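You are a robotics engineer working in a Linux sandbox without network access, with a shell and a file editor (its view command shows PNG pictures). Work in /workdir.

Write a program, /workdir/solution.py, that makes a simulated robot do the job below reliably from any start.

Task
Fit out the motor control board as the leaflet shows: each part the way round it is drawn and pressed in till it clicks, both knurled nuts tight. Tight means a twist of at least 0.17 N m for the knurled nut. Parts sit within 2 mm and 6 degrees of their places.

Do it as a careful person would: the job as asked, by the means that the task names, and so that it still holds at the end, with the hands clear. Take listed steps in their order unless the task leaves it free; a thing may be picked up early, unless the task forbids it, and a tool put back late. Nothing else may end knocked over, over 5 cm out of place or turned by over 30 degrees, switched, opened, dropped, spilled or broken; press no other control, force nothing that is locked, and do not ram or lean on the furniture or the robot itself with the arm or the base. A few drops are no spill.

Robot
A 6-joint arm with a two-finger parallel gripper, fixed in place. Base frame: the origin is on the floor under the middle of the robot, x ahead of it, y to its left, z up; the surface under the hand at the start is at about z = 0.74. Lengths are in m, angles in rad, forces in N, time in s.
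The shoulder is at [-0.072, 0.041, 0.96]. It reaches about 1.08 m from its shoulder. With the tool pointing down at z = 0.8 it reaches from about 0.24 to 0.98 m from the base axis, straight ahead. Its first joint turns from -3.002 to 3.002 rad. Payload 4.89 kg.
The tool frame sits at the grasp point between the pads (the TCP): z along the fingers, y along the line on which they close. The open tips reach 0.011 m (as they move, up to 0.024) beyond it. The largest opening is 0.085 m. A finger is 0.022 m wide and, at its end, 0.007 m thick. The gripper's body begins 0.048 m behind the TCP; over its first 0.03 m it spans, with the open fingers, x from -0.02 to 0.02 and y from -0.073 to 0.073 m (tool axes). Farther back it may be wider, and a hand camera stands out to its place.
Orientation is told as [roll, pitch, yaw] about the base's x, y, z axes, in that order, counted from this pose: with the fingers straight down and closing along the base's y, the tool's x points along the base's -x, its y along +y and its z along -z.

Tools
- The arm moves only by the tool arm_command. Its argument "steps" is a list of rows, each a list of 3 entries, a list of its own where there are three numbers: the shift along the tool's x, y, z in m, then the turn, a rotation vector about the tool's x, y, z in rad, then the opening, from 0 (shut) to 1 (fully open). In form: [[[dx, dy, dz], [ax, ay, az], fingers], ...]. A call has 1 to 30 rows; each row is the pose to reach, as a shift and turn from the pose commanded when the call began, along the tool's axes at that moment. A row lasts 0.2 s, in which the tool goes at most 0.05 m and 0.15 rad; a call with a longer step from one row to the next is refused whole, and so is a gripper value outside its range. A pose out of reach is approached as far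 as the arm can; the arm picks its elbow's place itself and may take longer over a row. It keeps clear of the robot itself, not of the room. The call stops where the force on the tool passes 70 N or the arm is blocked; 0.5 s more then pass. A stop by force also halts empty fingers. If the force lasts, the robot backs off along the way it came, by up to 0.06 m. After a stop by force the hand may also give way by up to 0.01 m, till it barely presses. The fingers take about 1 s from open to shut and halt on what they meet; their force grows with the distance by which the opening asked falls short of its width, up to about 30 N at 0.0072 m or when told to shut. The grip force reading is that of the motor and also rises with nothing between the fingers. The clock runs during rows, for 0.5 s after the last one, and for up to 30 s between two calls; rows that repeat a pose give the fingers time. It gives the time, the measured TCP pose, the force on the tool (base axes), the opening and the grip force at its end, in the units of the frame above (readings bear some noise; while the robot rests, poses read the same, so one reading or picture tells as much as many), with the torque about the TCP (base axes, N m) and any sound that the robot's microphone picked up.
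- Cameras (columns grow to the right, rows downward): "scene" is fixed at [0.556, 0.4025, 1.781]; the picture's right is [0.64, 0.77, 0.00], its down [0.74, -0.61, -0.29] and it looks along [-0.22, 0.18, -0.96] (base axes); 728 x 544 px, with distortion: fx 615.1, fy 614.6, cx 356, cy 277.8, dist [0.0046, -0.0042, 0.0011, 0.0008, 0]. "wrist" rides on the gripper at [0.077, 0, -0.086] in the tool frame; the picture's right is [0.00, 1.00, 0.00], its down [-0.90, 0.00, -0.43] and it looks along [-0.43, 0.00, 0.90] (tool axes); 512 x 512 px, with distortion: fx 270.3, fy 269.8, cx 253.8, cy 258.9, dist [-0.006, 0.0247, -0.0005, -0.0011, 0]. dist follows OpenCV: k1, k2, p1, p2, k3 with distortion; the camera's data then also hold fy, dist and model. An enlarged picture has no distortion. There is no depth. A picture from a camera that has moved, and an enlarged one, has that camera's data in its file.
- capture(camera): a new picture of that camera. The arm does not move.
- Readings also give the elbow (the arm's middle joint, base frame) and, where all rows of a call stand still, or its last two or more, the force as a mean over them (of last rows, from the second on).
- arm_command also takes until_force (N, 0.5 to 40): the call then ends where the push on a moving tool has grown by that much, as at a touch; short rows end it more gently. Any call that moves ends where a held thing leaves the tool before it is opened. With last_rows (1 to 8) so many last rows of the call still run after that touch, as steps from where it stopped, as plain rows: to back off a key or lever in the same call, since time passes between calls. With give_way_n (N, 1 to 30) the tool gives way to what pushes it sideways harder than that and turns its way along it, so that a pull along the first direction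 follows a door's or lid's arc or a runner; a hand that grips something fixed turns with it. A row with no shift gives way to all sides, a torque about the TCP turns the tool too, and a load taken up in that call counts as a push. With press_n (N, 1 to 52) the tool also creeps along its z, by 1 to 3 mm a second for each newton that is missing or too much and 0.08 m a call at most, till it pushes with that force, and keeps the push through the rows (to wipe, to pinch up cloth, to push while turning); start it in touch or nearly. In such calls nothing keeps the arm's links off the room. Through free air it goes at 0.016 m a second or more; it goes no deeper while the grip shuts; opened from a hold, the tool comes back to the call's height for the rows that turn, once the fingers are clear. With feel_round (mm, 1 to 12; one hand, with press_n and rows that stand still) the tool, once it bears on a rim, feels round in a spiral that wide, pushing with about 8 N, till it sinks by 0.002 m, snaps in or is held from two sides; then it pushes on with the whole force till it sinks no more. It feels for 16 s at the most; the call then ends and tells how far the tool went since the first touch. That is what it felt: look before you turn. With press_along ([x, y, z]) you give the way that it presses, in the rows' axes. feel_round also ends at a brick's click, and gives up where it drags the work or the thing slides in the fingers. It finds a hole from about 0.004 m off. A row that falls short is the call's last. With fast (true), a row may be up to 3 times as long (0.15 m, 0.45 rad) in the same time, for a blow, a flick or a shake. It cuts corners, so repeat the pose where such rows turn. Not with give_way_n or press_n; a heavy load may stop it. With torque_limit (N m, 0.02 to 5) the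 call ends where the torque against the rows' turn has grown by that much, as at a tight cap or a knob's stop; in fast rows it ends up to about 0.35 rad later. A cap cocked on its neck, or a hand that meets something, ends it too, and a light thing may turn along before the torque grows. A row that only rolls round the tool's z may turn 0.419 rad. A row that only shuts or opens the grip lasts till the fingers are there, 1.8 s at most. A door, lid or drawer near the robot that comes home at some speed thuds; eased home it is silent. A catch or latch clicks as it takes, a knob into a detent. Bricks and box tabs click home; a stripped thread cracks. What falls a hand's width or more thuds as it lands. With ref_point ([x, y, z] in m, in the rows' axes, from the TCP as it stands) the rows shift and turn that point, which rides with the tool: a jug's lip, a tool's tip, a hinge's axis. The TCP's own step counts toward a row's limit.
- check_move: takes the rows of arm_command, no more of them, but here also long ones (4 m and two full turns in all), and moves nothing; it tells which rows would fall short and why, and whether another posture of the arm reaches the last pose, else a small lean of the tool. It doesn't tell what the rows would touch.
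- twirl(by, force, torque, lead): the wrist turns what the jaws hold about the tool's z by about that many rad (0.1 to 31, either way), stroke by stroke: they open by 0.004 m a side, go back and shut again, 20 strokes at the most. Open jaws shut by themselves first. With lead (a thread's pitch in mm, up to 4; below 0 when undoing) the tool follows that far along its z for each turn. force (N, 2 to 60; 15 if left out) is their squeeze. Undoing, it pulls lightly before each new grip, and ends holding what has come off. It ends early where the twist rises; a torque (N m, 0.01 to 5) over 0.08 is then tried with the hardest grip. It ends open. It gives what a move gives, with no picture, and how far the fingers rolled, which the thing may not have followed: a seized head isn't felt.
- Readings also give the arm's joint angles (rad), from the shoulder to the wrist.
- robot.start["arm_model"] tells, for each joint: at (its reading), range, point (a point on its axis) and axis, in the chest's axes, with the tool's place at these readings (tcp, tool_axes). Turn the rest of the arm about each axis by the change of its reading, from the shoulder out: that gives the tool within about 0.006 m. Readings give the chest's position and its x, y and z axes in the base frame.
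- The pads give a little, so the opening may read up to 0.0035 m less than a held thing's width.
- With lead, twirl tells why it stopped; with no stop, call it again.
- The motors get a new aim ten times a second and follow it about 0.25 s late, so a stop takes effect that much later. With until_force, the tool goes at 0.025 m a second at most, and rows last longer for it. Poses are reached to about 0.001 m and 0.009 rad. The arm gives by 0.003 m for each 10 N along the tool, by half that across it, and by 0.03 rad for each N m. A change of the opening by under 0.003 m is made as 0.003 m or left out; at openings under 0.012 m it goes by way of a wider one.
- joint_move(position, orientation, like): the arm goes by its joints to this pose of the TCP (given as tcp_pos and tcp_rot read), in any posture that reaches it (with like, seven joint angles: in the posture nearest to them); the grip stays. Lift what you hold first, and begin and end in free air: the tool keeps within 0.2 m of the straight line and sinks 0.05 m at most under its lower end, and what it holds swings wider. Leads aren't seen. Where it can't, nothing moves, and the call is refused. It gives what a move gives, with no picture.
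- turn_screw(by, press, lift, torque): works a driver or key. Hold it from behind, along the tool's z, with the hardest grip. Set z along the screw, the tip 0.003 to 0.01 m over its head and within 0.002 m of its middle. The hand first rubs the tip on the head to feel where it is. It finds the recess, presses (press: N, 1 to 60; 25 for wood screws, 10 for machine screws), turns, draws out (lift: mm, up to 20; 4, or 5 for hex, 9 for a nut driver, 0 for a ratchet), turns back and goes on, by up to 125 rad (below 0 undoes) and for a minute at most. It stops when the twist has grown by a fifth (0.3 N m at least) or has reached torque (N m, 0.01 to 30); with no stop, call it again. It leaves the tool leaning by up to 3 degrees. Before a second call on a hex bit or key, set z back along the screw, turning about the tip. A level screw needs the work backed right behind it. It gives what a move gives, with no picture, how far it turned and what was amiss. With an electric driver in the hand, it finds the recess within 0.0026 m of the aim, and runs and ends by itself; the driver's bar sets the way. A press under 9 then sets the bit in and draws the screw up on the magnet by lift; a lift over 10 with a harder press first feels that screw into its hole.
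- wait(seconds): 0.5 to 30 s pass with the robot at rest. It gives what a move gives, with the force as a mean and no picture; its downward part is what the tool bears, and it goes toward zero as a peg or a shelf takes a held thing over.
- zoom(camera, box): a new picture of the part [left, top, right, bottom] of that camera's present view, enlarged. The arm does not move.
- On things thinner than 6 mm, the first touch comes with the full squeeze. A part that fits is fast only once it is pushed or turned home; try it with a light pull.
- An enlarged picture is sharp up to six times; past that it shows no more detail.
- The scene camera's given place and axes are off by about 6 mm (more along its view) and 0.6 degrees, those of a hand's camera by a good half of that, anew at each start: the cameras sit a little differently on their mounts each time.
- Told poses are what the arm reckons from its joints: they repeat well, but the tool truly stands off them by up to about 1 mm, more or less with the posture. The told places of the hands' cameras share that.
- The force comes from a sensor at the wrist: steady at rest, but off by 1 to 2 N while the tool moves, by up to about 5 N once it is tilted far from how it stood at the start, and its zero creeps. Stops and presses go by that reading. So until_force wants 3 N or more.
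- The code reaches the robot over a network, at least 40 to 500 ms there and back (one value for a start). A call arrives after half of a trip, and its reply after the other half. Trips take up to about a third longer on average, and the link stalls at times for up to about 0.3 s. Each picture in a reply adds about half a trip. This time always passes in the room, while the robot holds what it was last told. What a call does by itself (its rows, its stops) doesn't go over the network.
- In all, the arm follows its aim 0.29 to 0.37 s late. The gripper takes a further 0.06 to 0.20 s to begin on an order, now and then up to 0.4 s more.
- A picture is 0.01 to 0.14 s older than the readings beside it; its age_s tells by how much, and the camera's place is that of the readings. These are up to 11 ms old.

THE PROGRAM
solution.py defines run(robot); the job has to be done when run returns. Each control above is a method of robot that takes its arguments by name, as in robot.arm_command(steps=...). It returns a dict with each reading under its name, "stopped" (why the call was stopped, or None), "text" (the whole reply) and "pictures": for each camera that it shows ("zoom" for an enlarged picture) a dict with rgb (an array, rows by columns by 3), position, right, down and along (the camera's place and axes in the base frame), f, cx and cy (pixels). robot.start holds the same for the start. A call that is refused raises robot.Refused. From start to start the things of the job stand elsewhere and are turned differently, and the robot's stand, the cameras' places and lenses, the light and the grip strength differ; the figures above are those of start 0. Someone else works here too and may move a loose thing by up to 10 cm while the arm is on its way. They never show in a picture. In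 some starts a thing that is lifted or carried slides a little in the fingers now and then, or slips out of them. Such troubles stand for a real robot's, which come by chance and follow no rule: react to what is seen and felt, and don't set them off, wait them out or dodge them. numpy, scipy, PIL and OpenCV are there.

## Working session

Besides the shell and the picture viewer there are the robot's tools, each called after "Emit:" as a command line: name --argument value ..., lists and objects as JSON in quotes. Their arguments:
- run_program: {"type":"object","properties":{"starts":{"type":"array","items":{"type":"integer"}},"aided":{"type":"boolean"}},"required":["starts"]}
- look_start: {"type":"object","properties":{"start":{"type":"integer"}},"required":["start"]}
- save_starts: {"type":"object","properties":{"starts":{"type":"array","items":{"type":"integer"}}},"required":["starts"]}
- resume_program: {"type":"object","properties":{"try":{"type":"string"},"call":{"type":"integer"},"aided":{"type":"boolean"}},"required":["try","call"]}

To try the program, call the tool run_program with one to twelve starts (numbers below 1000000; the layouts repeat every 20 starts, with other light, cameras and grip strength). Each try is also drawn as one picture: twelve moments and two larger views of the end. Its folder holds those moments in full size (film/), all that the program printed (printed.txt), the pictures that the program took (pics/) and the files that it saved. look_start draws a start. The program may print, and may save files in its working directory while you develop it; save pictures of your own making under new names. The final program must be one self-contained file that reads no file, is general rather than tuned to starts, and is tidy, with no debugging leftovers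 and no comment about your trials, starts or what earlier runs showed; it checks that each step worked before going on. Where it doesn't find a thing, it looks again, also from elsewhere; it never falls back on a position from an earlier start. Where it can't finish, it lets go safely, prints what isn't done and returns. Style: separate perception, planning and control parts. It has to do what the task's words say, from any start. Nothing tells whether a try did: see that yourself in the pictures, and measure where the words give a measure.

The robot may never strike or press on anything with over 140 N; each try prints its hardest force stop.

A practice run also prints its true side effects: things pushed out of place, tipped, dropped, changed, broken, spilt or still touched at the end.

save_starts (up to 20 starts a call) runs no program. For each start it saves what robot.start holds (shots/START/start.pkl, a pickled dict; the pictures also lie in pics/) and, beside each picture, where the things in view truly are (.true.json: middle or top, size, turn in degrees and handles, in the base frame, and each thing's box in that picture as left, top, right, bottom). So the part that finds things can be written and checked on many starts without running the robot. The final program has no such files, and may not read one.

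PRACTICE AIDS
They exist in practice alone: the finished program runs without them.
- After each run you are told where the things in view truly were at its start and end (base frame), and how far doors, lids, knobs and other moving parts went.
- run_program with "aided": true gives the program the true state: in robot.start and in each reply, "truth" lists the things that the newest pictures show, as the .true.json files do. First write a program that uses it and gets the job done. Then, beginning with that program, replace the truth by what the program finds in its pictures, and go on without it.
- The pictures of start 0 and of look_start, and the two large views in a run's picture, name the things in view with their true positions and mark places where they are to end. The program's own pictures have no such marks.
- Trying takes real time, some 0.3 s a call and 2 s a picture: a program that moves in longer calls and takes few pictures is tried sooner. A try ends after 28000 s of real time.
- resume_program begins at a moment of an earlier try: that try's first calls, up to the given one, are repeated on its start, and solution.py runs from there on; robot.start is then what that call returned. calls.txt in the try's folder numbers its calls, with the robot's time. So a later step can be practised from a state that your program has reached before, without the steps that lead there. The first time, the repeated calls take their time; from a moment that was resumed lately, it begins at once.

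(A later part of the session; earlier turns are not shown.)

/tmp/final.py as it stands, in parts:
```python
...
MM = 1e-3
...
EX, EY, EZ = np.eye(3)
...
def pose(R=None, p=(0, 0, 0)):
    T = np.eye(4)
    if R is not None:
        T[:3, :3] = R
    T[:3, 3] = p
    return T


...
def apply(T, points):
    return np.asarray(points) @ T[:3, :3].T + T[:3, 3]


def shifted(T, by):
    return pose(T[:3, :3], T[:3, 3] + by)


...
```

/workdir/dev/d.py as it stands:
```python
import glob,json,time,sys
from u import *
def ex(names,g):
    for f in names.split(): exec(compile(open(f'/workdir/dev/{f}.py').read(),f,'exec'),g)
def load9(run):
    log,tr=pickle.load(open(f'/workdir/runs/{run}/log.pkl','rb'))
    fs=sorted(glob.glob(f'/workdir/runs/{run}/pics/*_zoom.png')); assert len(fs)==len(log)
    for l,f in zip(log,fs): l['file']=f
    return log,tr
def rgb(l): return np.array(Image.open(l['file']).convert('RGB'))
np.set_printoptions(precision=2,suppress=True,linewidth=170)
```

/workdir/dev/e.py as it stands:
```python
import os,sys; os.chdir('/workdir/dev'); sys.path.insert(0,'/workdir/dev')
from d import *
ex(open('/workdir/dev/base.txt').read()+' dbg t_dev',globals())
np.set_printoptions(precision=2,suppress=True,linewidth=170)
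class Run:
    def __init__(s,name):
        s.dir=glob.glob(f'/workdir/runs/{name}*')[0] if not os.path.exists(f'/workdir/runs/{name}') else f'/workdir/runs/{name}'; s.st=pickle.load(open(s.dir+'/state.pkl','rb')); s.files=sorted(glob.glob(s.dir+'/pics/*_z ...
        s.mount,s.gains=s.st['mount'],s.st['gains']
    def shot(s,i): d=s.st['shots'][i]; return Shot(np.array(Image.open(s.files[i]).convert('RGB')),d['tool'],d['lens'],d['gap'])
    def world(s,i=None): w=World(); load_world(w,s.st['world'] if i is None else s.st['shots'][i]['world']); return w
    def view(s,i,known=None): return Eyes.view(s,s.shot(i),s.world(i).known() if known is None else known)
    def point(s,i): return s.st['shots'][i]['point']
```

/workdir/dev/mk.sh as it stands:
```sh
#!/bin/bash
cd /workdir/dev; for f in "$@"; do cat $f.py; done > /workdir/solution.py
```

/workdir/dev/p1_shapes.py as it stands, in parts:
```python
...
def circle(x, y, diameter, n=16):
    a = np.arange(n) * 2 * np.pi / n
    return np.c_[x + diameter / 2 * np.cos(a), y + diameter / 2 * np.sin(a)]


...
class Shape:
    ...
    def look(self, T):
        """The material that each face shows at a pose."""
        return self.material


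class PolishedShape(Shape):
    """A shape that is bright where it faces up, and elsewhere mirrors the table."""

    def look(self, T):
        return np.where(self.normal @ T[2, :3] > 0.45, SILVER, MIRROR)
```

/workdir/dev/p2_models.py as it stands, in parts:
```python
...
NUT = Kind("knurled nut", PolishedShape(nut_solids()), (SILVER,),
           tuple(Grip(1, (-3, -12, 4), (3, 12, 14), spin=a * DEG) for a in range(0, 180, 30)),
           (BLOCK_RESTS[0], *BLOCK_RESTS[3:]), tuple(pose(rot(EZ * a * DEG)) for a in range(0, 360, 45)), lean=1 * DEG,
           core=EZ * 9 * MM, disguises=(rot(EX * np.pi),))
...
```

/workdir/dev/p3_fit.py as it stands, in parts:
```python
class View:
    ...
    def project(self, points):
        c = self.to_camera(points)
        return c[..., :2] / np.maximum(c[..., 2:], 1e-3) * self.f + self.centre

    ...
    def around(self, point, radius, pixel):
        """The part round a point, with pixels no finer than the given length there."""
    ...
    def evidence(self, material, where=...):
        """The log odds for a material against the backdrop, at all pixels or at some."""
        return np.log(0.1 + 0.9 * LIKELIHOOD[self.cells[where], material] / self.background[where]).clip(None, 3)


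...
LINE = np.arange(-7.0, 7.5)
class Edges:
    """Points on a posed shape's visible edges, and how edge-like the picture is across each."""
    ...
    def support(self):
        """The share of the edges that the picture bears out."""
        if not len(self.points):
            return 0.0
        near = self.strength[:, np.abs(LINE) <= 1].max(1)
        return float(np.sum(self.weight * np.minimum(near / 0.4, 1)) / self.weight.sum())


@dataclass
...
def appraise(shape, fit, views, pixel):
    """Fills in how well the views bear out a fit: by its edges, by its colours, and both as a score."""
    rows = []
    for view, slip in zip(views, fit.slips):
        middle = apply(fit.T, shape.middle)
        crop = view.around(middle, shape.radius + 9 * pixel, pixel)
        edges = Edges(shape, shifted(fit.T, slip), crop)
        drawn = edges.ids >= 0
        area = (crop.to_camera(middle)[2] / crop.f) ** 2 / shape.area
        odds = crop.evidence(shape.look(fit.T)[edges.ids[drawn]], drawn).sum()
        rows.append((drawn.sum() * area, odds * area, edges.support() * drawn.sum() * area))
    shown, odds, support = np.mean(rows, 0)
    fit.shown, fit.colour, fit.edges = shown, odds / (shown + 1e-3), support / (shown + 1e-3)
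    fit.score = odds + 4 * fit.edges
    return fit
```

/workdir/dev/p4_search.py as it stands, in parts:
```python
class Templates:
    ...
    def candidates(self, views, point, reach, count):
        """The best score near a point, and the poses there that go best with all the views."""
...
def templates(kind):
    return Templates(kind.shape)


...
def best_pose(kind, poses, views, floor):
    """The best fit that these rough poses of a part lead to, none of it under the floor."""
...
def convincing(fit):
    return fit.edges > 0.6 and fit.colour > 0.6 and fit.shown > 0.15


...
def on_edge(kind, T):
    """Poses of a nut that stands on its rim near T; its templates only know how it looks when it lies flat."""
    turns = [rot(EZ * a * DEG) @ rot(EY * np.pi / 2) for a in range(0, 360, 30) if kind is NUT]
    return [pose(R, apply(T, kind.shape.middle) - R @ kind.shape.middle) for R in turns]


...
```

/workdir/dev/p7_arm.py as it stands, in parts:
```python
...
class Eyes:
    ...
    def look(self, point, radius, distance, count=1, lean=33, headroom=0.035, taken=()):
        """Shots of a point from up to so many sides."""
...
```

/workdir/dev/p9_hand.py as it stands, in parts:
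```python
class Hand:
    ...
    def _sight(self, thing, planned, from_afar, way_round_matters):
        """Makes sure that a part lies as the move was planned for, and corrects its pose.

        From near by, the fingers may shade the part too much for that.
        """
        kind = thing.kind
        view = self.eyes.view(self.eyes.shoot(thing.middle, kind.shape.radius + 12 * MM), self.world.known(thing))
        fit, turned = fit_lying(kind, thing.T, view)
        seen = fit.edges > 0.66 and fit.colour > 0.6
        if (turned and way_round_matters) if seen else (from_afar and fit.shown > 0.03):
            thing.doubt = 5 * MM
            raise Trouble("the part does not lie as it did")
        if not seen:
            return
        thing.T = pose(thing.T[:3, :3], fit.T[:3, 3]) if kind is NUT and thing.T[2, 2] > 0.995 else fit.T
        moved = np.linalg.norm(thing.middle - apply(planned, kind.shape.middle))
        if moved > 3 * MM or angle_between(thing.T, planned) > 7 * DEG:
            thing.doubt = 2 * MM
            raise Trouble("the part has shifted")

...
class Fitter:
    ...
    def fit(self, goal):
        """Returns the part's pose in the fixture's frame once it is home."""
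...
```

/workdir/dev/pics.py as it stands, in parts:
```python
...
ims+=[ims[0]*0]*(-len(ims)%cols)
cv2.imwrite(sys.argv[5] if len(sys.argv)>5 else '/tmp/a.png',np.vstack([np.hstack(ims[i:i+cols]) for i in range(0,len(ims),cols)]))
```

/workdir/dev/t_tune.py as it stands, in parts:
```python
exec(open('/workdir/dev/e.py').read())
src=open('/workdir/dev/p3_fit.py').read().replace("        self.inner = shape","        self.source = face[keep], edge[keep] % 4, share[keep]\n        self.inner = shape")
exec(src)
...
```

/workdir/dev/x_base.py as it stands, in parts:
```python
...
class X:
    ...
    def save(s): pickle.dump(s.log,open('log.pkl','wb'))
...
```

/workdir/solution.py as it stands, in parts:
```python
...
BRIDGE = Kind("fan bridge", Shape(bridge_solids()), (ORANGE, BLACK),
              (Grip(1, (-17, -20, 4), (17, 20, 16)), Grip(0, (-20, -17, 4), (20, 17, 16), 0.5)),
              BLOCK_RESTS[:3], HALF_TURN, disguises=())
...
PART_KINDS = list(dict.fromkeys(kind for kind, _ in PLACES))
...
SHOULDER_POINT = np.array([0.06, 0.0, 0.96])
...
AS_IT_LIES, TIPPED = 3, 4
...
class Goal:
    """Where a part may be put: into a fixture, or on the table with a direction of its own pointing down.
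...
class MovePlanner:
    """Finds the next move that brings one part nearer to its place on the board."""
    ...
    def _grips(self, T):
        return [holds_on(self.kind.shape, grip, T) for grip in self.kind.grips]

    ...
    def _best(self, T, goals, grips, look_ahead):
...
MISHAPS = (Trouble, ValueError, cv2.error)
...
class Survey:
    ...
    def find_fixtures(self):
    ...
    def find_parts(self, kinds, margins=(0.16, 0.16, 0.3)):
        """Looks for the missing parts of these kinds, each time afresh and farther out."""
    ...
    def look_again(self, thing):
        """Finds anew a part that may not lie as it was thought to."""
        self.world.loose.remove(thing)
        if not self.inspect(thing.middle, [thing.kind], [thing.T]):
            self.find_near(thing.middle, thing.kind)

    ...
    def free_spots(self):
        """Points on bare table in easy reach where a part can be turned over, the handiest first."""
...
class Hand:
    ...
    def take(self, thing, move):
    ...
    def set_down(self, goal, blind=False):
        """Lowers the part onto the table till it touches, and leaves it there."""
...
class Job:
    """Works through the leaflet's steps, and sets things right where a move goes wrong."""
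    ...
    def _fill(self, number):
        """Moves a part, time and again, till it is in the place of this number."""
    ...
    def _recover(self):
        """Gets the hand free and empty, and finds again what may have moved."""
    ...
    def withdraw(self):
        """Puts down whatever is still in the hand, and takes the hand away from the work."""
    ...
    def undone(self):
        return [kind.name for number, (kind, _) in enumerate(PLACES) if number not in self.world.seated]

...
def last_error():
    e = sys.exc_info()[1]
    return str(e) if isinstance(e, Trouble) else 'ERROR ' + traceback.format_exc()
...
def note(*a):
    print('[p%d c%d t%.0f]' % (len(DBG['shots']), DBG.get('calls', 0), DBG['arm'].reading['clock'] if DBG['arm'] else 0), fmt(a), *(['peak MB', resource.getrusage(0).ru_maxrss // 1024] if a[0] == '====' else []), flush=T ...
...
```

```bash
cd /workdir/dev && cat t_dev.py | head -40; cat > /tmp/t1.py <<'EOF'
import sys; sys.path.insert(0,'/workdir/dev')
from e import *
ims=[]
for name,idx,mid in (('028_start3',[98,99,100,111,121,142,156,180],[578.3,234.8,750.5]),('028_start104',[85,86,87,97,101,109,110,111],[556.2,236.5,754])):
    r=Run(name)
    for i in idx:
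        v=r.view(i); p=np.array(mid)*MM
        if i==111 and '104' in name: p=p+0.04*EZ
        c=v.around(p,0.018,0.05*MM)
        im=cv2.resize(np.clip(c.rgb,0,255).astype(np.uint8),(380,380),interpolation=cv2.INTER_CUBIC)
        cv2.putText(im,str(i),(2,14),0,.5,(255,255,0),1); ims.append(im)
Image.fromarray(np.vstack([np.hstack(ims[i:i+4]) for i in range(0,16,4)])).save('/tmp/a.png')
EOF
OMP_NUM_THREADS=1 python3 /tmp/t1.py
```

```text
from u import *
def camT(pic):
    C=np.c_[pic['right'],pic['down'],pic['along']]; U,_,V=np.linalg.svd(C); return pose(U@V,pic['position'])
def mkview(pic,X=np.eye(4),gain=1): return View(pic['rgb'].astype(np.float32)*np.float32(gain),camT(pic)@X,pic['f'],pic['cx'],pic['cy'])
def overlay(shape,T,view,rad=None,size=500,g=.7,pixel=None,more=()):
    c=apply(T,shape.middle); rad=rad or shape.radius*1.2
    v=view.around(c,rad,pixel or 1e-5); k=size/max(v.size)
    im=gam(np.clip(cv2.resize(v.rgb,None,fx=k,fy=k,interpolation=cv2.INTER_CUBIC),0,255),g)
    for s,t in [(shape,T),*more]:
        e=Edges(s,t,v)
        for u in (v.project(e.points)+.5)*k-.5: cv2.circle(im,(int(round(u[0]*16)),int(round(u[1]*16))),14,(255,0,255),-1,cv2.LINE_AA,4)
    return im
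def tune(build,P,free,groups,pixel,rounds=4,width=1.5,pri=3.):
    """groups: list of (pose, [views]); every view gets its own shift, every group its own pose"""
    P=dict(P); P0=dict(P); st=[[T.copy(),np.zeros((len(V),3))] for T,V in groups]
    for it in range(rounds):
        S=Shape(build(P)); D=[(Shape(build({**P,k:P[k]+.01})).quads-S.quads)/.01 for k in free]
        m=len(free); Hs=np.eye(m)/pri**2; gs=-np.array([P[k]-P0[k] for k in free])/pri**2
        for s,(T,V) in zip(st,groups):
            f=refine(S,s[0],V,[pixel],slips=s[1],slack=.5*MM); s[0],s[1]=f.T,f.slips
            n=m+6+3*len(V); H=np.zeros((n,n)); g=np.zeros(n); H[m+6:,m+6:]=np.eye(n-m-6)/(.5*MM)**2; g[m+6:]=-s[1].ravel()/(.5*MM)**2
            H[m:m+6,m:m+6]+=np.eye(6)
            piv=apply(f.T,S.middle)
            for k,v in enumerate(V):
                e=Edges(S,shifted(f.T,f.slips[k]),v.around(piv,S.radius+9*pixel,pixel))
                if len(e.points)<5: continue
                J=np.zeros((len(e.points),n)); J[:,m:m+6]=e.slopes(piv); J[:,m+6+3*k:m+9+3*k]=J[:,m:m+3]
                fa,ed,sh=e.source
                for j,d in enumerate(D):
                    J[:,j]=np.sum(((d[fa,ed]*(1-sh[:,None])+d[fa,(ed+1)%4]*sh[:,None])@f.T[:3,:3].T)*J[:,m:m+3],1)
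                o,w=e.pull(np.zeros(len(J)),width); w=w*.3
                H+=(J*w[:,None]).T@J; g+=J.T@(w*o)*(1+.8/width**2)
            K=H[:m,m:]@np.linalg.inv(H[m:,m:]); Hs+=H[:m,:m]-K@H[m:,:m]; gs+=g[:m]-K@g[m:]
        x=np.linalg.solve(Hs,gs)
        for k,d in zip(free,x): P[k]+=d
    sd=np.sqrt(np.diag(np.linalg.inv(Hs)))
    print(' '.join(f'{k}={P[k]:.2f}'+(f'(±{s:.1f})' if s>.1 else '') for k,s in zip(free,sd)))
    return P,st
```

View /tmp/a.png

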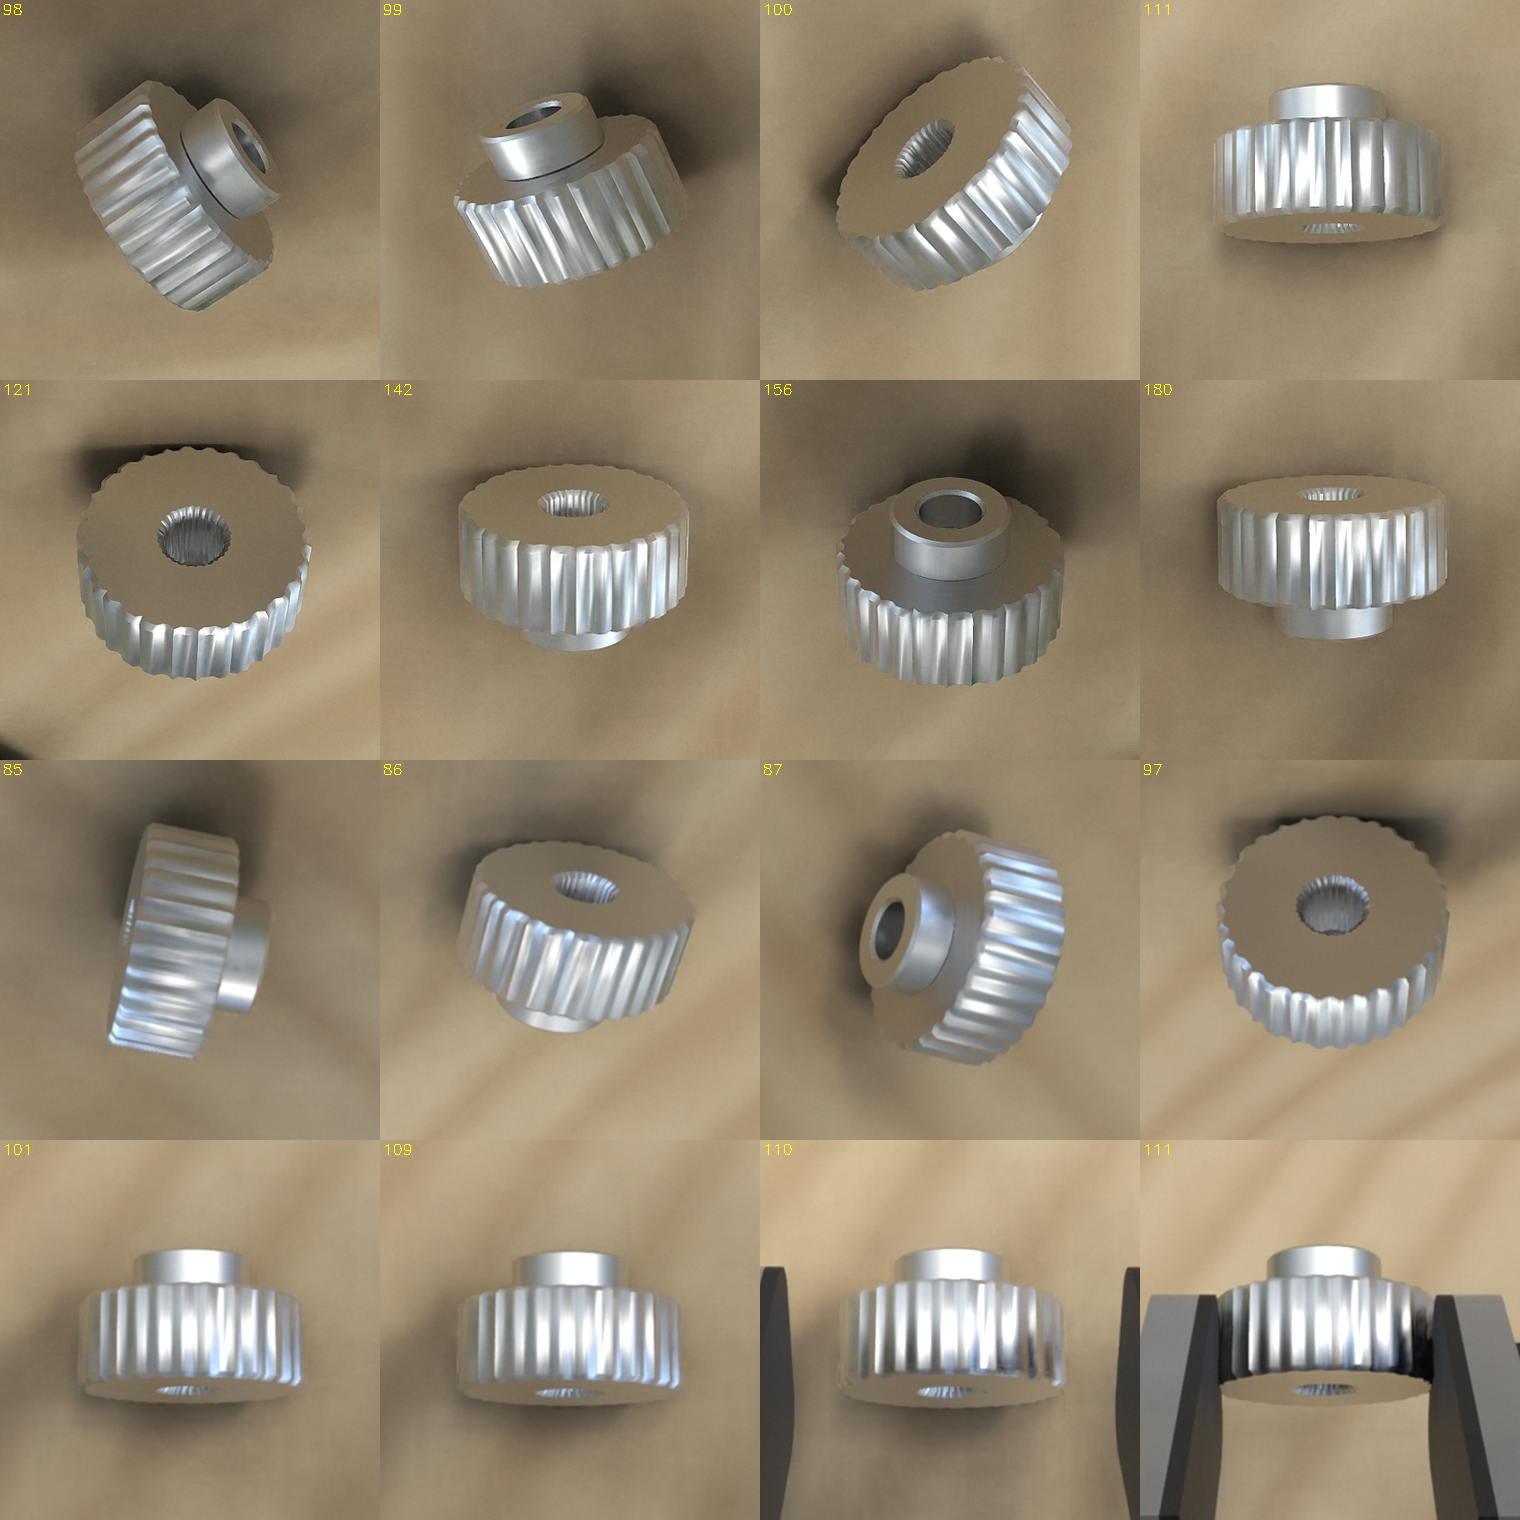

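```bash
cd /workdir/dev && mkdir -p old4 && cp p*.py old4/ && cat > /tmp/t2.py <<'EOF'
import sys; sys.path.insert(0,'/workdir/dev')
from e import *
import re
for name in ('028_start3','028_start104'):
    r=Run(name); txt=open(r.dir+'/notes.txt').read().split('SETUP DONE')[1]
    rows=[(int(m[1]),int(m[3]),np.array(m[2].split(),float)*MM,m[4]) for m in re.finditer(r'\[p(\d+) .*?\] inspect \[(.*?)\] (\d) (.*)',txt)]
    for p,n,pt,old in rows[:14]:
        idx=[i for i in range(p-3,p) if np.linalg.norm(r.point(i)-pt)<1e-3]
        if len(idx)<3: continue
        V=[r.view(i) for i in idx]; w=r.world(idx[0])
        rough=templates(NUT).candidates(V,pt,min(0.9*NUT.shape.radius,22*MM),12)[1]
        f=best_pose(NUT,[*rough,*on_edge(NUT,rough[0])],V,w.table)
        print(name[4:],p,'%.2f %.2f'%(f.edges,f.colour),apply(f.T,NUT.shape.middle)*1e3,f.T[:3,2],'|',old[12:32])
EOF
python3 - <<'EOF'
s=open('/workdir/dev/p3_fit.py').read()
s=s.replace('''        near = self.strength[:, np.abs(LINE) <= 1].max(1)
        return float(np.sum(self.weight * np.minimum(near / 0.4, 1)) / self.weight.sum())
''','''        near = self.strength[:, np.abs(LINE) <= 1].max(1)
        weight = self.weight * np.where((self.inner == MIRROR) & (self.outer != SILVER), 0.4, 1)
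        return float(np.sum(weight * np.minimum(near / 0.4, 1)) / weight.sum())
''')
s=s.replace('''        """The share of the edges that the picture bears out."""''','''        """The share of the edges that the picture bears out; those of a face that mirrors the table count less."""''')
s=s.replace('''        odds = crop.evidence(shape.look(fit.T)[edges.ids[drawn]], drawn).sum()
''','''        materials = shape.look(fit.T)[edges.ids[drawn]]
        odds = crop.evidence(materials, drawn).clip(np.where(materials == MIRROR, 0, -np.inf)).sum()
''')
open('/workdir/dev/p3_fit.py','w').write(s)
EOF
OMP_NUM_THREADS=1 python3 /tmp/t2.py
```

```text
start3 98 0.79 2.03 [964.68 -26.68 744.87] [0. 0. 1.] | fit(s5.41 c1.71 e0.7
start3 101 0.67 1.44 [577.51 235.16 751.29] [ 0.5  -0.87 -0.01] | fit(s3.48 c0.84 e0.6
start3 115 0.60 1.46 [577.92 236.05 752.86] [ 0.51 -0.86  0.02] | 
start3 117 0.65 1.15 [578.84 235.61 751.7 ] [ 0.52 -0.85  0.02] | 
start3 121 0.68 1.55 [578.72 234.97 752.46] [ 0.5  -0.86 -0.02] | fit(s3.57 c1.01 e0.6
start3 125 0.71 1.46 [577.63 235.06 751.36] [ 0.5  -0.87 -0.01] | fit(s3.48 c0.82 e0.6
start3 129 0.67 1.36 [577.39 235.06 751.26] [ 0.5  -0.87 -0.02] | fit(s3.52 c0.82 e0.6
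start3 142 0.61 1.47 [578.86 235.57 751.83] [ 0.51 -0.86  0.01] | fit(s3.36 c0.88 e0.6
start3 146 0.68 1.42 [578.22 234.59 751.26] [ 0.5  -0.87 -0.02] | fit(s3.49 c0.85 e0.6
start3 150 0.59 1.44 [577.98 235.91 753.22] [ 0.51 -0.86  0.02] | 
start3 152 0.66 1.19 [579.12 235.42 752.42] [ 0.5  -0.87  0.02] | 
start3 156 0.69 1.52 [578.71 234.98 752.67] [ 0.51 -0.86 -0.02] | fit(s3.62 c0.98 e0.6
start3 160 0.65 1.47 [577.69 234.77 753.02] [ 0.51 -0.86 -0.01] | 
start3 162 0.72 1.21 [579.61 234.66 752.76] [ 0.5  -0.87 -0.01] | 
start104 88 0.72 1.81 [556.2  236.46 755.31] [-0.5   0.86 -0.02] | fit(s4.32 c1.50 e0.6
start104 91 0.87 2.42 [918.39  10.24 748.52] [ 0.19 -0.    0.98] | fit(s6.41 c2.32 e0.8
start104 101 0.74 1.73 [556.43 236.13 753.71] [-0.51  0.86 -0.02] | fit(s4.39 c1.42 e0.7
start104 105 0.71 1.75 [556.04 236.5  755.13] [-0.5   0.87 -0.01] | fit(s4.18 c1.36 e0.6
start104 109 0.73 1.71 [556.42 236.   753.7 ] [-0.51  0.86 -0.02] | fit(s4.33 c1.36 e0.7
```

```bash
cd /workdir/dev && cat > /tmp/t3.py <<'EOF'
import sys; sys.path.insert(0,'/workdir/dev')
from e import *
ims=[]
for name,p in (('028_start3',115),('028_start3',125),('028_start104',88)):
    r=Run(name); idx=list(range(p-3,p)); pt=r.point(idx[0])
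    V=[r.view(i) for i in idx]; w=r.world(idx[0])
    rough=templates(NUT).candidates(V,pt,min(0.9*NUT.shape.radius,22*MM),12)[1]
    f=best_pose(NUT,[*rough,*on_edge(NUT,rough[0])],V,w.table); print(w.table,f.slips*1e3)
    for v,s in zip(V,f.slips):
        T=shifted(f.T,s); c=v.around(apply(T,NUT.shape.middle),.016,0.1*MM); k=500/max(c.size)
        im=cv2.resize(np.clip(c.rgb,0,255).astype(np.uint8),None,fx=k,fy=k,interpolation=cv2.INTER_CUBIC)
        cc=v.around(apply(T,NUT.shape.middle),NUT.shape.radius+9*.15*MM,0.15*MM)
        e=Edges(NUT.shape,T,cc); near=e.strength[:,np.abs(LINE)<=1].max(1)
        for u,n in zip((c.project(e.points)+.5)*k-.5,near): cv2.circle(im,(int(round(u[0]*16)),int(round(u[1]*16))),18,(0,255,0) if n>.4 else (255,200,0) if n>.15 else (255,0,0),-1,cv2.LINE_AA,4)
        ims.append(cv2.resize(im,(500,500)))
Image.fromarray(np.vstack([np.hstack(ims[i:i+3]) for i in range(0,9,3)])).save('/tmp/a.png')
EOF
OMP_NUM_THREADS=1 python3 /tmp/t3.py
```

```text
0.7385155062867816 [[-1.08  0.79  0.39]
 [-0.77 -1.08 -0.81]
 [ 1.85  0.29  0.43]]
0.7385155062867816 [[ 0.35 -0.63  0.3 ]
 [ 0.3   0.14 -0.23]
 [-0.65  0.49 -0.07]]
0.7400562416846681 [[ 1.22  1.13  0.26]
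 [-1.62  0.52  0.2 ]
 [ 0.4  -1.65 -0.46]]
```

View /tmp/a.png

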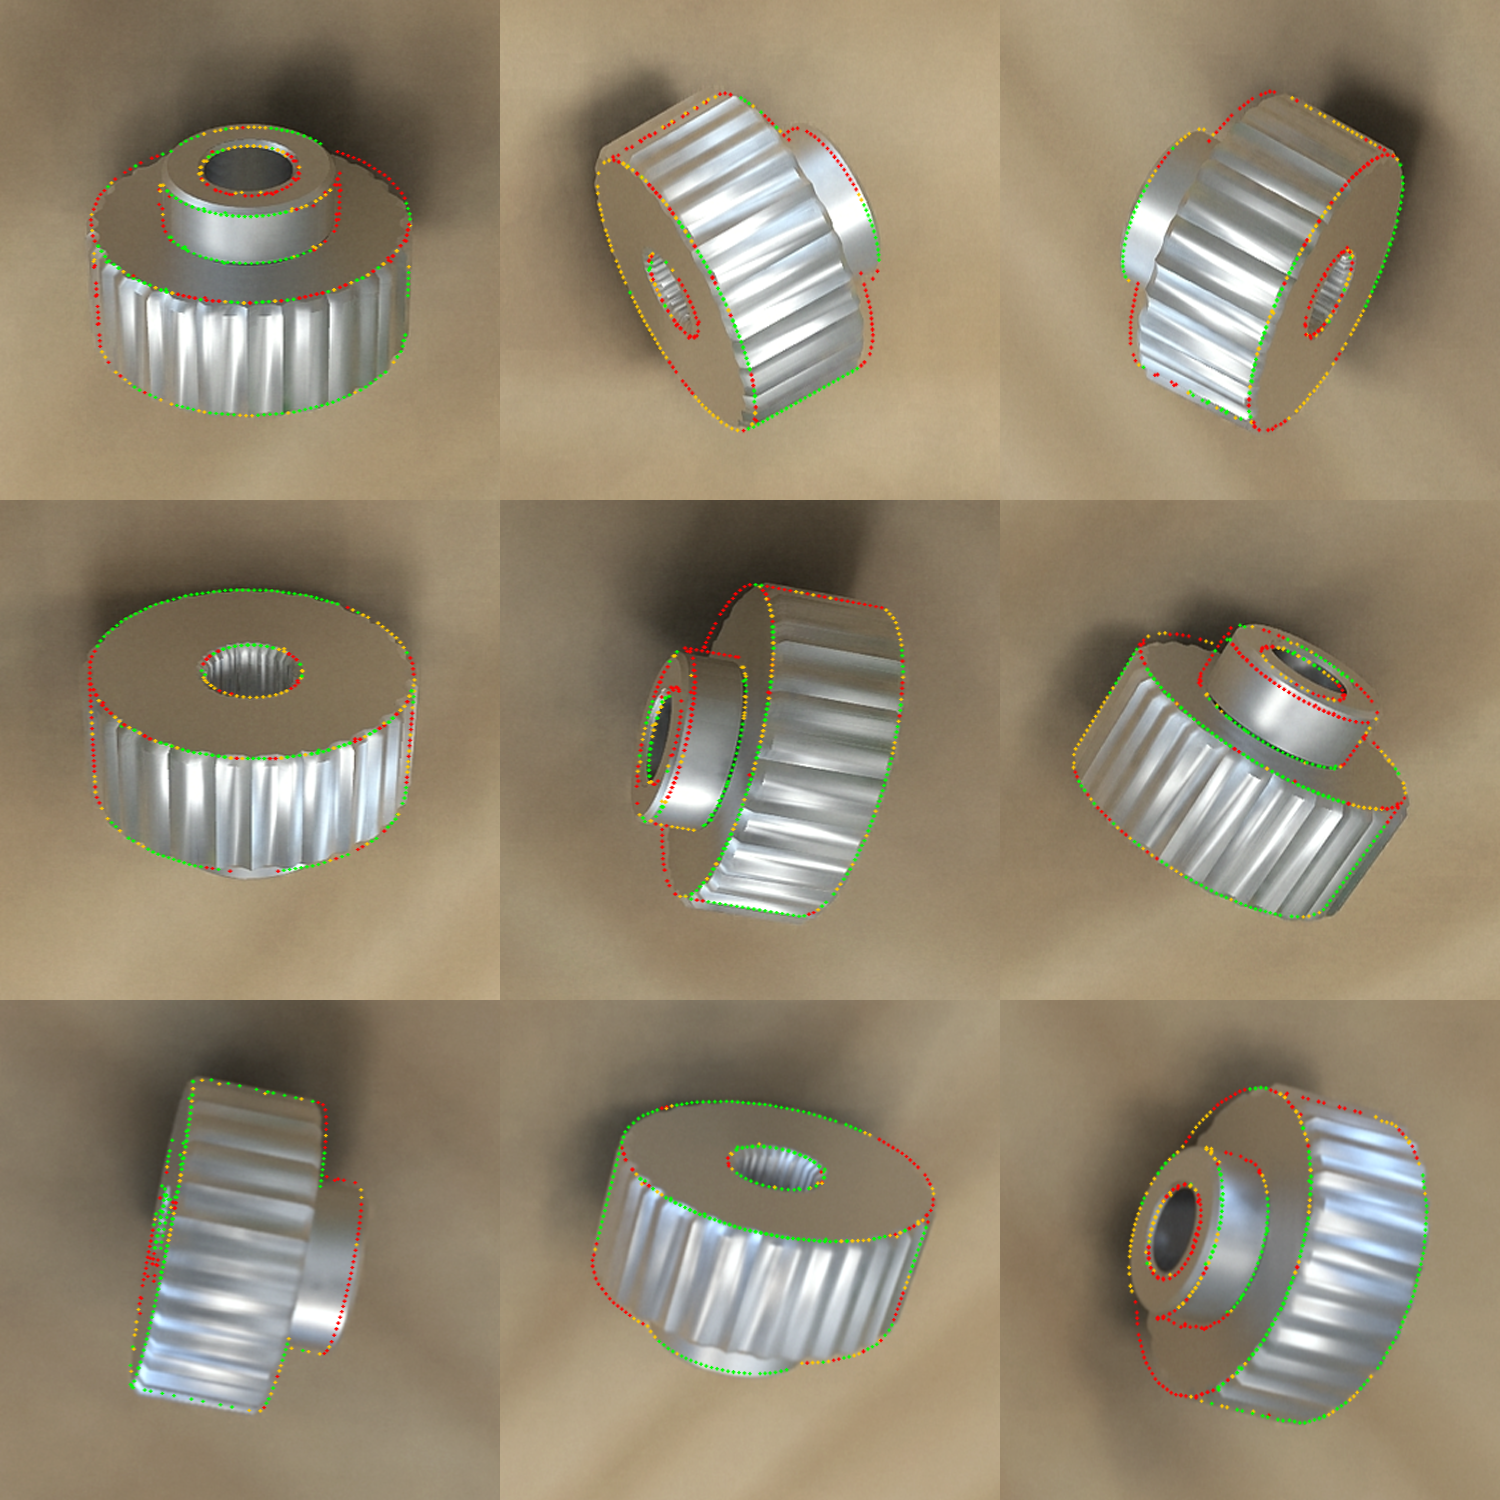

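```bash
cd /workdir/dev && cp old4/p3_fit.py . && python3 - <<'EOF'
def sub(f,a,b):
    s=open(f).read(); assert s.count(a)==1,(f,a); open(f,'w').write(s.replace(a,b))
sub('p3_fit.py','''        odds = crop.evidence(shape.look(fit.T)[edges.ids[drawn]], drawn).sum()
        rows.append((drawn.sum() * area, odds * area, edges.support() * drawn.sum() * area))
''','''        materials = shape.look(fit.T)[edges.ids[drawn]]
        odds = crop.evidence(materials, drawn).clip(np.where(materials == MIRROR, 0, -np.inf)).sum()
        rows.append((drawn.sum() * area, odds * area, edges.support() / shape.clarity(fit.T) * drawn.sum() * area))
''')
sub('p1_shapes.py','''        return self.material

''','''        return self.material

    def clarity(self, T):
        """The share of its edges that a picture can be expected to show at a pose."""
        return 1.0

''')
sub('p1_shapes.py','''        return np.where(self.normal @ T[2, :3] > 0.45, SILVER, MIRROR)
''','''        return np.where(self.normal @ T[2, :3] > 0.45, SILVER, MIRROR)

    def clarity(self, T):
        return 1.0 if abs(T[2, 2]) > 0.3 else 0.8
''')
sub('p9_hand.py','''        From near by, the fingers may shade the part too much for that.
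        """
        kind = thing.kind
''','''        From near by, the fingers may shade the part too much for that; a nut on its rim is too faint for one picture.
        """
        kind = thing.kind
        if kind.shape.clarity(thing.T) < 1:
            return
''')
EOF
OMP_NUM_THREADS=1 python3 /tmp/t2.py; cat > /tmp/t4.py <<'EOF'
# false positives: fit a nut at every other inspected point of some earlier runs
import sys; sys.path.insert(0,'/workdir/dev')
from e import *
import re
for name in sys.argv[1:]:
    r=Run(name); txt=open(r.dir+'/notes.txt').read().split('SETUP DONE')[0]
    rows=[(int(m[1]),int(m[3]),np.array(m[2].split(),float)*MM,m[4]) for m in re.finditer(r'\[p(\d+) .*?\] inspect \[(.*?)\] (\d) (.*)',txt)]
    for p,n,pt,old in rows:
        idx=[i for i in range(p-3,p) if np.linalg.norm(r.point(i)-pt)<1e-3]
        if len(idx)<3: continue
        V=[r.view(i) for i in idx]; w=r.world(idx[0])
        rough=templates(NUT).candidates(V,pt,min(0.9*NUT.shape.radius,22*MM),12)[1]
        f=best_pose(NUT,[*rough,*on_edge(NUT,rough[0])],V,w.table)
        print(name[4:],p,'%.2f %.2f zz %.2f'%(f.edges,f.colour,f.T[2,2]),convincing(f),'|',old[:42])
EOF
(OMP_NUM_THREADS=1 python3 /tmp/t4.py 028_start3 > /tmp/o1 &  OMP_NUM_THREADS=1 python3 /tmp/t4.py 028_start104 > /tmp/o2; wait); cat /tmp/o1 /tmp/o2
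```

```text
start3 98 0.77 2.03 [964.76 -26.66 744.77] [-0.  0.  1.] | fit(s5.41 c1.71 e0.7
start3 101 0.79 1.40 [577.58 235.15 751.27] [ 0.5  -0.87 -0.  ] | fit(s3.48 c0.84 e0.6
start3 115 0.71 1.46 [577.91 236.02 752.64] [ 0.51 -0.86  0.02] | 
start3 117 0.78 1.15 [578.84 235.61 751.7 ] [ 0.52 -0.85  0.02] | 
start3 121 0.80 1.52 [578.63 234.9  752.7 ] [ 0.52 -0.86 -0.02] | fit(s3.57 c1.01 e0.6
start3 125 0.84 1.46 [577.63 235.06 751.36] [ 0.5  -0.87 -0.01] | fit(s3.48 c0.82 e0.6
start3 129 0.81 1.36 [577.39 235.06 751.26] [ 0.5  -0.87 -0.02] | fit(s3.52 c0.82 e0.6
start3 142 0.74 1.47 [578.87 235.54 751.98] [ 0.51 -0.86  0.01] | fit(s3.36 c0.88 e0.6
start3 146 0.81 1.42 [578.22 234.59 751.26] [ 0.5  -0.87 -0.02] | fit(s3.49 c0.85 e0.6
start3 150 0.72 1.44 [577.98 235.91 753.22] [ 0.51 -0.86  0.02] | 
start3 152 0.77 1.19 [579.12 235.42 752.42] [ 0.5  -0.87  0.02] | 
start3 156 0.81 1.52 [578.71 234.98 752.67] [ 0.51 -0.86 -0.02] | fit(s3.62 c0.98 e0.6
start3 160 0.76 1.43 [577.97 234.8  753.37] [ 0.51 -0.86 -0.01] | 
start3 162 0.84 1.21 [579.61 234.66 752.76] [ 0.5  -0.87 -0.01] | 
start104 88 0.86 1.81 [556.2  236.46 755.31] [-0.5   0.86 -0.02] | fit(s4.32 c1.50 e0.6
start104 91 0.84 2.42 [918.4   10.27 748.5 ] [ 0.19 -0.01  0.98] | fit(s6.41 c2.32 e0.8
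start104 101 0.88 1.73 [556.43 236.13 753.71] [-0.51  0.86 -0.02] | fit(s4.39 c1.42 e0.7
start104 105 0.85 1.75 [556.04 236.5  755.13] [-0.5   0.87 -0.01] | fit(s4.18 c1.36 e0.6
start104 109 0.87 1.71 [556.42 236.   753.7 ] [-0.51  0.86 -0.02] | fit(s4.33 c1.36 e0.7
start3 18 0.52 -0.15 zz 0.05 False | fan bridge fit(s6.85 c2.63 e0.97 sh1.13 [ 
start3 21 0.36 0.22 zz -0.09 False | relay fit(s7.23 c2.32 e0.92 sh1.52 [628.4 
start3 24 0.23 -0.68 zz 0.06 False | blue fuse fit(s8.42 c2.62 e0.93 sh1.80 [64
start3 27 0.20 -0.64 zz 0.43 False | motor driver fit(s6.15 c2.58 e0.89 sh1.01 
start3 30 0.39 0.15 zz -0.13 False | processor card fit(s6.19 c2.29 e0.92 sh1.0
start3 33 0.77 2.10 zz 1.00 True | knurled nut fit(s5.56 c1.84 e0.77 sh1.35 [
start3 36 0.76 2.20 zz 1.00 True | knurled nut fit(s5.74 c1.93 e0.78 sh1.37 [
start3 39 0.17 -0.83 zz -0.44 False | red fuse fit(s8.60 c2.65 e0.96 sh1.79 [886
start3 42 0.18 -1.11 zz -0.06 False | radio card fit(s5.15 c1.73 e0.88 sh0.94 [8
start3 45 0.13 -1.39 zz -0.96 False | terminal block fit(s8.57 c2.86 e0.98 sh1.6
start3 48 0.06 -1.19 zz 0.33 False | terminal block fit(s8.39 c2.84 e0.96 sh1.6
start3 51 0.15 -1.29 zz -0.02 False | terminal block fit(s8.49 c2.85 e0.96 sh1.6
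start3 54 0.20 -0.95 zz 0.27 False | terminal block fit(s8.56 c2.85 e0.98 sh1.6
start3 57 0.17 -0.98 zz 0.00 False | motor driver fit(s6.11 c2.25 e0.90 sh1.12 
start3 60 0.22 -1.02 zz -0.15 False | motor driver fit(s6.25 c2.43 e0.89 sh1.11 
start3 63 0.34 -1.04 zz -0.10 False | motor driver fit(s6.89 c2.56 e0.93 sh1.24 
start3 66 0.14 -0.96 zz -0.01 False | yellow fuse fit(s8.74 c2.70 e0.96 sh1.81 [
start3 71 0.75 1.53 zz 0.02 True | None
start3 73 0.74 1.18 zz 0.02 True | None
start3 77 0.80 1.55 zz -0.02 True | knurled nut fit(s3.65 c1.00 e0.65 sh1.06 [
start104 17 0.28 -0.10 zz -0.15 False | fan bridge fit(s6.99 c2.75 e0.94 sh1.17 [8
start104 20 0.27 -0.02 zz 0.02 False | relay fit(s6.85 c2.20 e0.92 sh1.43 [859.6 
start104 23 0.37 -0.00 zz 0.27 False | processor card fit(s4.59 c1.43 e0.75 sh1.1
start104 26 0.84 2.21 zz 1.00 True | knurled nut fit(s6.14 c2.09 e0.84 sh1.33 [
start104 29 0.82 2.39 zz 0.98 True | knurled nut fit(s6.26 c2.27 e0.83 sh1.30 [
start104 32 0.27 -0.66 zz 0.10 False | red fuse fit(s8.85 c2.79 e0.98 sh1.77 [649
start104 35 0.18 -0.64 zz 0.10 False | radio card fit(s4.10 c0.77 e0.84 sh0.95 [8
start104 38 0.13 -1.19 zz 0.19 False | terminal block fit(s8.60 c2.85 e0.97 sh1.6
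start104 41 0.17 -0.68 zz 0.37 False | terminal block fit(s8.61 c2.86 e0.96 sh1.6
start104 44 0.17 -1.05 zz 0.16 False | terminal block fit(s8.33 c2.83 e0.95 sh1.6
start104 47 0.31 -0.97 zz -0.13 False | terminal block fit(s8.42 c2.84 e0.97 sh1.5
start104 50 0.32 -1.46 zz -0.03 False | motor driver fit(s6.99 c2.62 e0.94 sh1.24 
start104 53 0.22 -1.02 zz -0.09 False | motor driver fit(s6.11 c2.39 e0.89 sh1.07 
start104 56 0.12 -0.86 zz 0.31 False | motor driver fit(s6.12 c2.38 e0.87 sh1.12 
start104 59 0.19 -0.95 zz -0.07 False | motor driver fit(s6.87 c2.53 e0.95 sh1.22 
start104 62 0.10 -1.16 zz -0.51 False | yellow fuse fit(s8.83 c2.75 e0.97 sh1.79 [
start104 65 0.18 -0.45 zz 0.37 False | blue fuse fit(s8.19 c2.58 e0.94 sh1.71 [68
start104 70 0.87 1.73 zz -0.01 True | knurled nut fit(s4.22 c1.32 e0.70 sh1.07 [
```

```bash
cd /workdir/dev && cat > xn.py <<'EOF'

def put(job, thing, down):
    w=job.world
    pl=MovePlanner(w,thing,np.eye(4))
    move=pl._best(thing.T,[Goal(TIPPED,down=down)],pl._grips(thing.T),True)
    if move is None: print('no move',thing.kind.name,down); return thing
    job.hand.take(thing,move); job.hand.set_down(move.goal,blind=True)
    t=w.loose[-1]; kind=t.kind
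    job.survey.look_again(t)
    t=w.loose[-1]
    print('put',kind.name,down,'now',t.kind.name,np.round(t.T[2,:3],2),np.round(t.middle*1e3,1))
    return t
def run(robot):
    job=Job(robot); w=job.world
    job.survey.find_fixtures(); job.survey.find_parts([NUT,BRIDGE],(0.16,0.16)); w.spots=job.survey.free_spots()
    job.survey.find_parts(PART_KINDS,(0.16,)); w.spots=job.survey.free_spots()
    nuts=sorted([t for t in w.loose if t.kind is NUT],key=lambda t:np.linalg.norm(t.middle-SHOULDER_POINT))
    b=[t for t in w.loose if t.kind is BRIDGE][0]
    for t,downs in ((nuts[0],[(1,0,0),(0,0,1)]),(nuts[1],[(0,0,-1),(1,0,0)]),(b,[(0,0,-1),(0,1,0),(0,0,1)])):
        try:
            for d in downs: t=put(job,t,d)
        except MISHAPS as e:
            print('setup trouble',last_error()); job._recover()
    note('SETUP DONE')
    for t in [t for t in w.loose if t.kind in (NUT,BRIDGE)]: w.loose.remove(t)
    try:
        for n in (14,15,16): job._fill(n)
    except (*MISHAPS,Stuck) as e: print('stopped',last_error())
    job.withdraw(); print(job.undone()[14:], sorted(w.seated))
EOF
./mk.sh $(cat base.txt) xn dbg xf; python3 -c "import ast;ast.parse(open('/workdir/solution.py').read())"
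```

```text
(no output)
```

Emit:
run_program --starts '[3,9]' --aided true

```text
start 3: the program ran to its end; ended at 1094 s after 383 calls; force stops 0; side effects: none; picture: runs/029_start3/film.png
truly, at the start (base frame, m): control board chassis middle [0.738, 0.235, 0.771], turned -90.0 degrees; fan bridge middle [0.655, -0.11, 0.756], turned -178.0 degrees; motor driver middle [0.627, 0.561, 0.751], turned -179.0 degrees; terminal block middle [0.572, 0.318, 0.746], turned 154.0 degrees; motor driver middle [0.694, 0.617, 0.75], turned 155.0 degrees; terminal block middle [0.726, 0.515, 0.754], turned -23.0 degrees; motor driver middle [0.652, 0.49, 0.756], turned 90.0 degrees; terminal block middle [0.775, 0.43, 0.754], turned 160.0 degrees; motor driver middle [0.626, 0.275, 0.751], turned -146.0 degrees; terminal block middle [0.63, 0.204, 0.746], turned 157.0 degrees; flat fuse middle [0.883, -0.043, 0.742], turned -45.0 degrees; flat fuse middle [0.644, 0.33, 0.742], turned -148.0 degrees; flat fuse middle [0.797, -0.164, 0.742], turned -6.0 degrees; relay middle [0.621, 0.031, 0.755], turned -71.0 degrees; processor card middle [0.604, 0.456, 0.749], turned -105.0 degrees; radio card middle [0.815, 0.425, 0.768], turned -90.0 degrees
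truly, at the end (base frame, m): control board chassis middle [0.738, 0.235, 0.771], turned -90.0 degrees; fan bridge middle [0.744, 0.255, 0.794], turned -90.0 degrees; motor driver middle [0.627, 0.561, 0.751], turned -179.0 degrees; terminal block middle [0.572, 0.318, 0.746], turned 154.0 degrees; motor driver middle [0.694, 0.617, 0.75], turned 155.0 degrees; terminal block middle [0.726, 0.515, 0.754], turned -23.0 degrees; motor driver middle [0.652, 0.49, 0.756], turned 90.0 degrees; terminal block middle [0.775, 0.43, 0.754], turned 160.0 degrees; motor driver middle [0.626, 0.275, 0.751], turned -146.0 degrees; terminal block middle [0.63, 0.204, 0.746], turned 157.0 degrees; flat fuse middle [0.883, -0.043, 0.742], turned -45.0 degrees; flat fuse middle [0.644, 0.33, 0.742], turned -148.0 degrees; flat fuse middle [0.797, -0.164, 0.742], turned -6.0 degrees; relay middle [0.621, 0.031, 0.755], turned -71.0 degrees; processor card middle [0.604, 0.456, 0.749], turned -105.0 degrees; radio card middle [0.815, 0.425, 0.768], turned -90.0 degrees
setup trouble the jaws did not close on the part
put knurled nut (0, 0, -1) now knurled nut [ 0. -0.  1.] [578.2 236.3 745.6]
setup trouble the part has shifted
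put fan bridge (0, 0, -1) now fan bridge [-0. -0.  1.] [547.6  75.1 746.7]
setup trouble the part has shifted
[] [14, 15, 16]
pics 139 real 835 cpu 79 peak MB 355

start 9: the program ran to its end; ended at 775 s after 354 calls; force stops 0; side effects: none; picture: runs/029_start9/film.png
truly, at the start (base frame, m): control board chassis middle [0.639, 0.334, 0.771], turned -45.0 degrees; fan bridge middle [0.954, 0.206, 0.755], turned -131.0 degrees; motor driver middle [0.323, 0.444, 0.751], turned 44.0 degrees; terminal block middle [0.407, 0.434, 0.754], turned 77.0 degrees; motor driver middle [0.336, 0.428, 0.751], turned -140.0 degrees; terminal block middle [0.401, 0.526, 0.754], turned -38.0 degrees; motor driver middle [0.491, 0.436, 0.756], turned -111.0 degrees; terminal block middle [0.495, 0.498, 0.762], turned 45.0 degrees; motor driver middle [0.575, 0.462, 0.756], turned 82.0 degrees; terminal block middle [0.519, 0.288, 0.746], turned 89.0 degrees; flat fuse middle [0.968, 0.347, 0.742], turned -54.0 degrees; flat fuse middle [0.576, 0.247, 0.742], turned -29.0 degrees; flat fuse middle [0.735, 0.144, 0.75], turned -15.0 degrees; relay middle [0.76, 0.22, 0.765], turned 45.0 degrees; processor card middle [0.488, 0.595, 0.761], turned -45.0 degrees; radio card middle [0.559, 0.523, 0.768], turned -45.0 degrees
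truly, at the end (base frame, m): control board chassis middle [0.639, 0.334, 0.771], turned -45.0 degrees; fan bridge middle [0.618, 0.088, 0.761], turned 0.0 degrees; motor driver middle [0.323, 0.444, 0.751], turned 44.0 degrees; terminal block middle [0.407, 0.434, 0.754], turned 77.0 degrees; motor driver middle [0.336, 0.428, 0.751], turned -140.0 degrees; terminal block middle [0.401, 0.526, 0.754], turned -38.0 degrees; motor driver middle [0.491, 0.436, 0.756], turned -111.0 degrees; terminal block middle [0.495, 0.498, 0.762], turned 45.0 degrees; motor driver middle [0.575, 0.462, 0.756], turned 82.0 degrees; terminal block middle [0.519, 0.288, 0.746], turned 89.0 degrees; flat fuse middle [0.968, 0.347, 0.742], turned -54.0 degrees; flat fuse middle [0.576, 0.247, 0.742], turned -29.0 degrees; flat fuse middle [0.735, 0.144, 0.75], turned -15.0 degrees; relay middle [0.76, 0.22, 0.765], turned 45.0 degrees; processor card middle [0.488, 0.595, 0.761], turned -45.0 degrees; radio card middle [0.559, 0.523, 0.768], turned -45.0 degrees
setup trouble the part has shifted
put knurled nut (0, 0, -1) now knurled nut [ 0. -0.  1.] [565.8 182.8 746.7]
setup trouble the part has shifted
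put fan bridge (0, 0, -1) now fan bridge [0. 0. 1.] [619.7  84.8 747.8]
put fan bridge (0, 1, 0) now fan bridge [ 0.  -1.  -0.1] [618.6  88.2 760.3]
no move fan bridge (0, 0, 1)
stopped ERROR Traceback (most recent call last):
  File "solution.py", line 2739, in run
    for n in (14,15,16): job._fill(n)
                         ~~~~~~~~~^^^
  File "solution.py", line 2624, in _fill
    self._move(number)
    ~~~~~~~~~~^^^^^^^^
  File "solution.py", line 2643, in _move
    raise Stuck(f"no {kind.name} is to be found")
<run_path>.Stuck: no fan bridge is to be found

['fan bridge', 'knurled nut', 'knurled nut'] []
pics 143 real 520 cpu 80 peak MB 408
```

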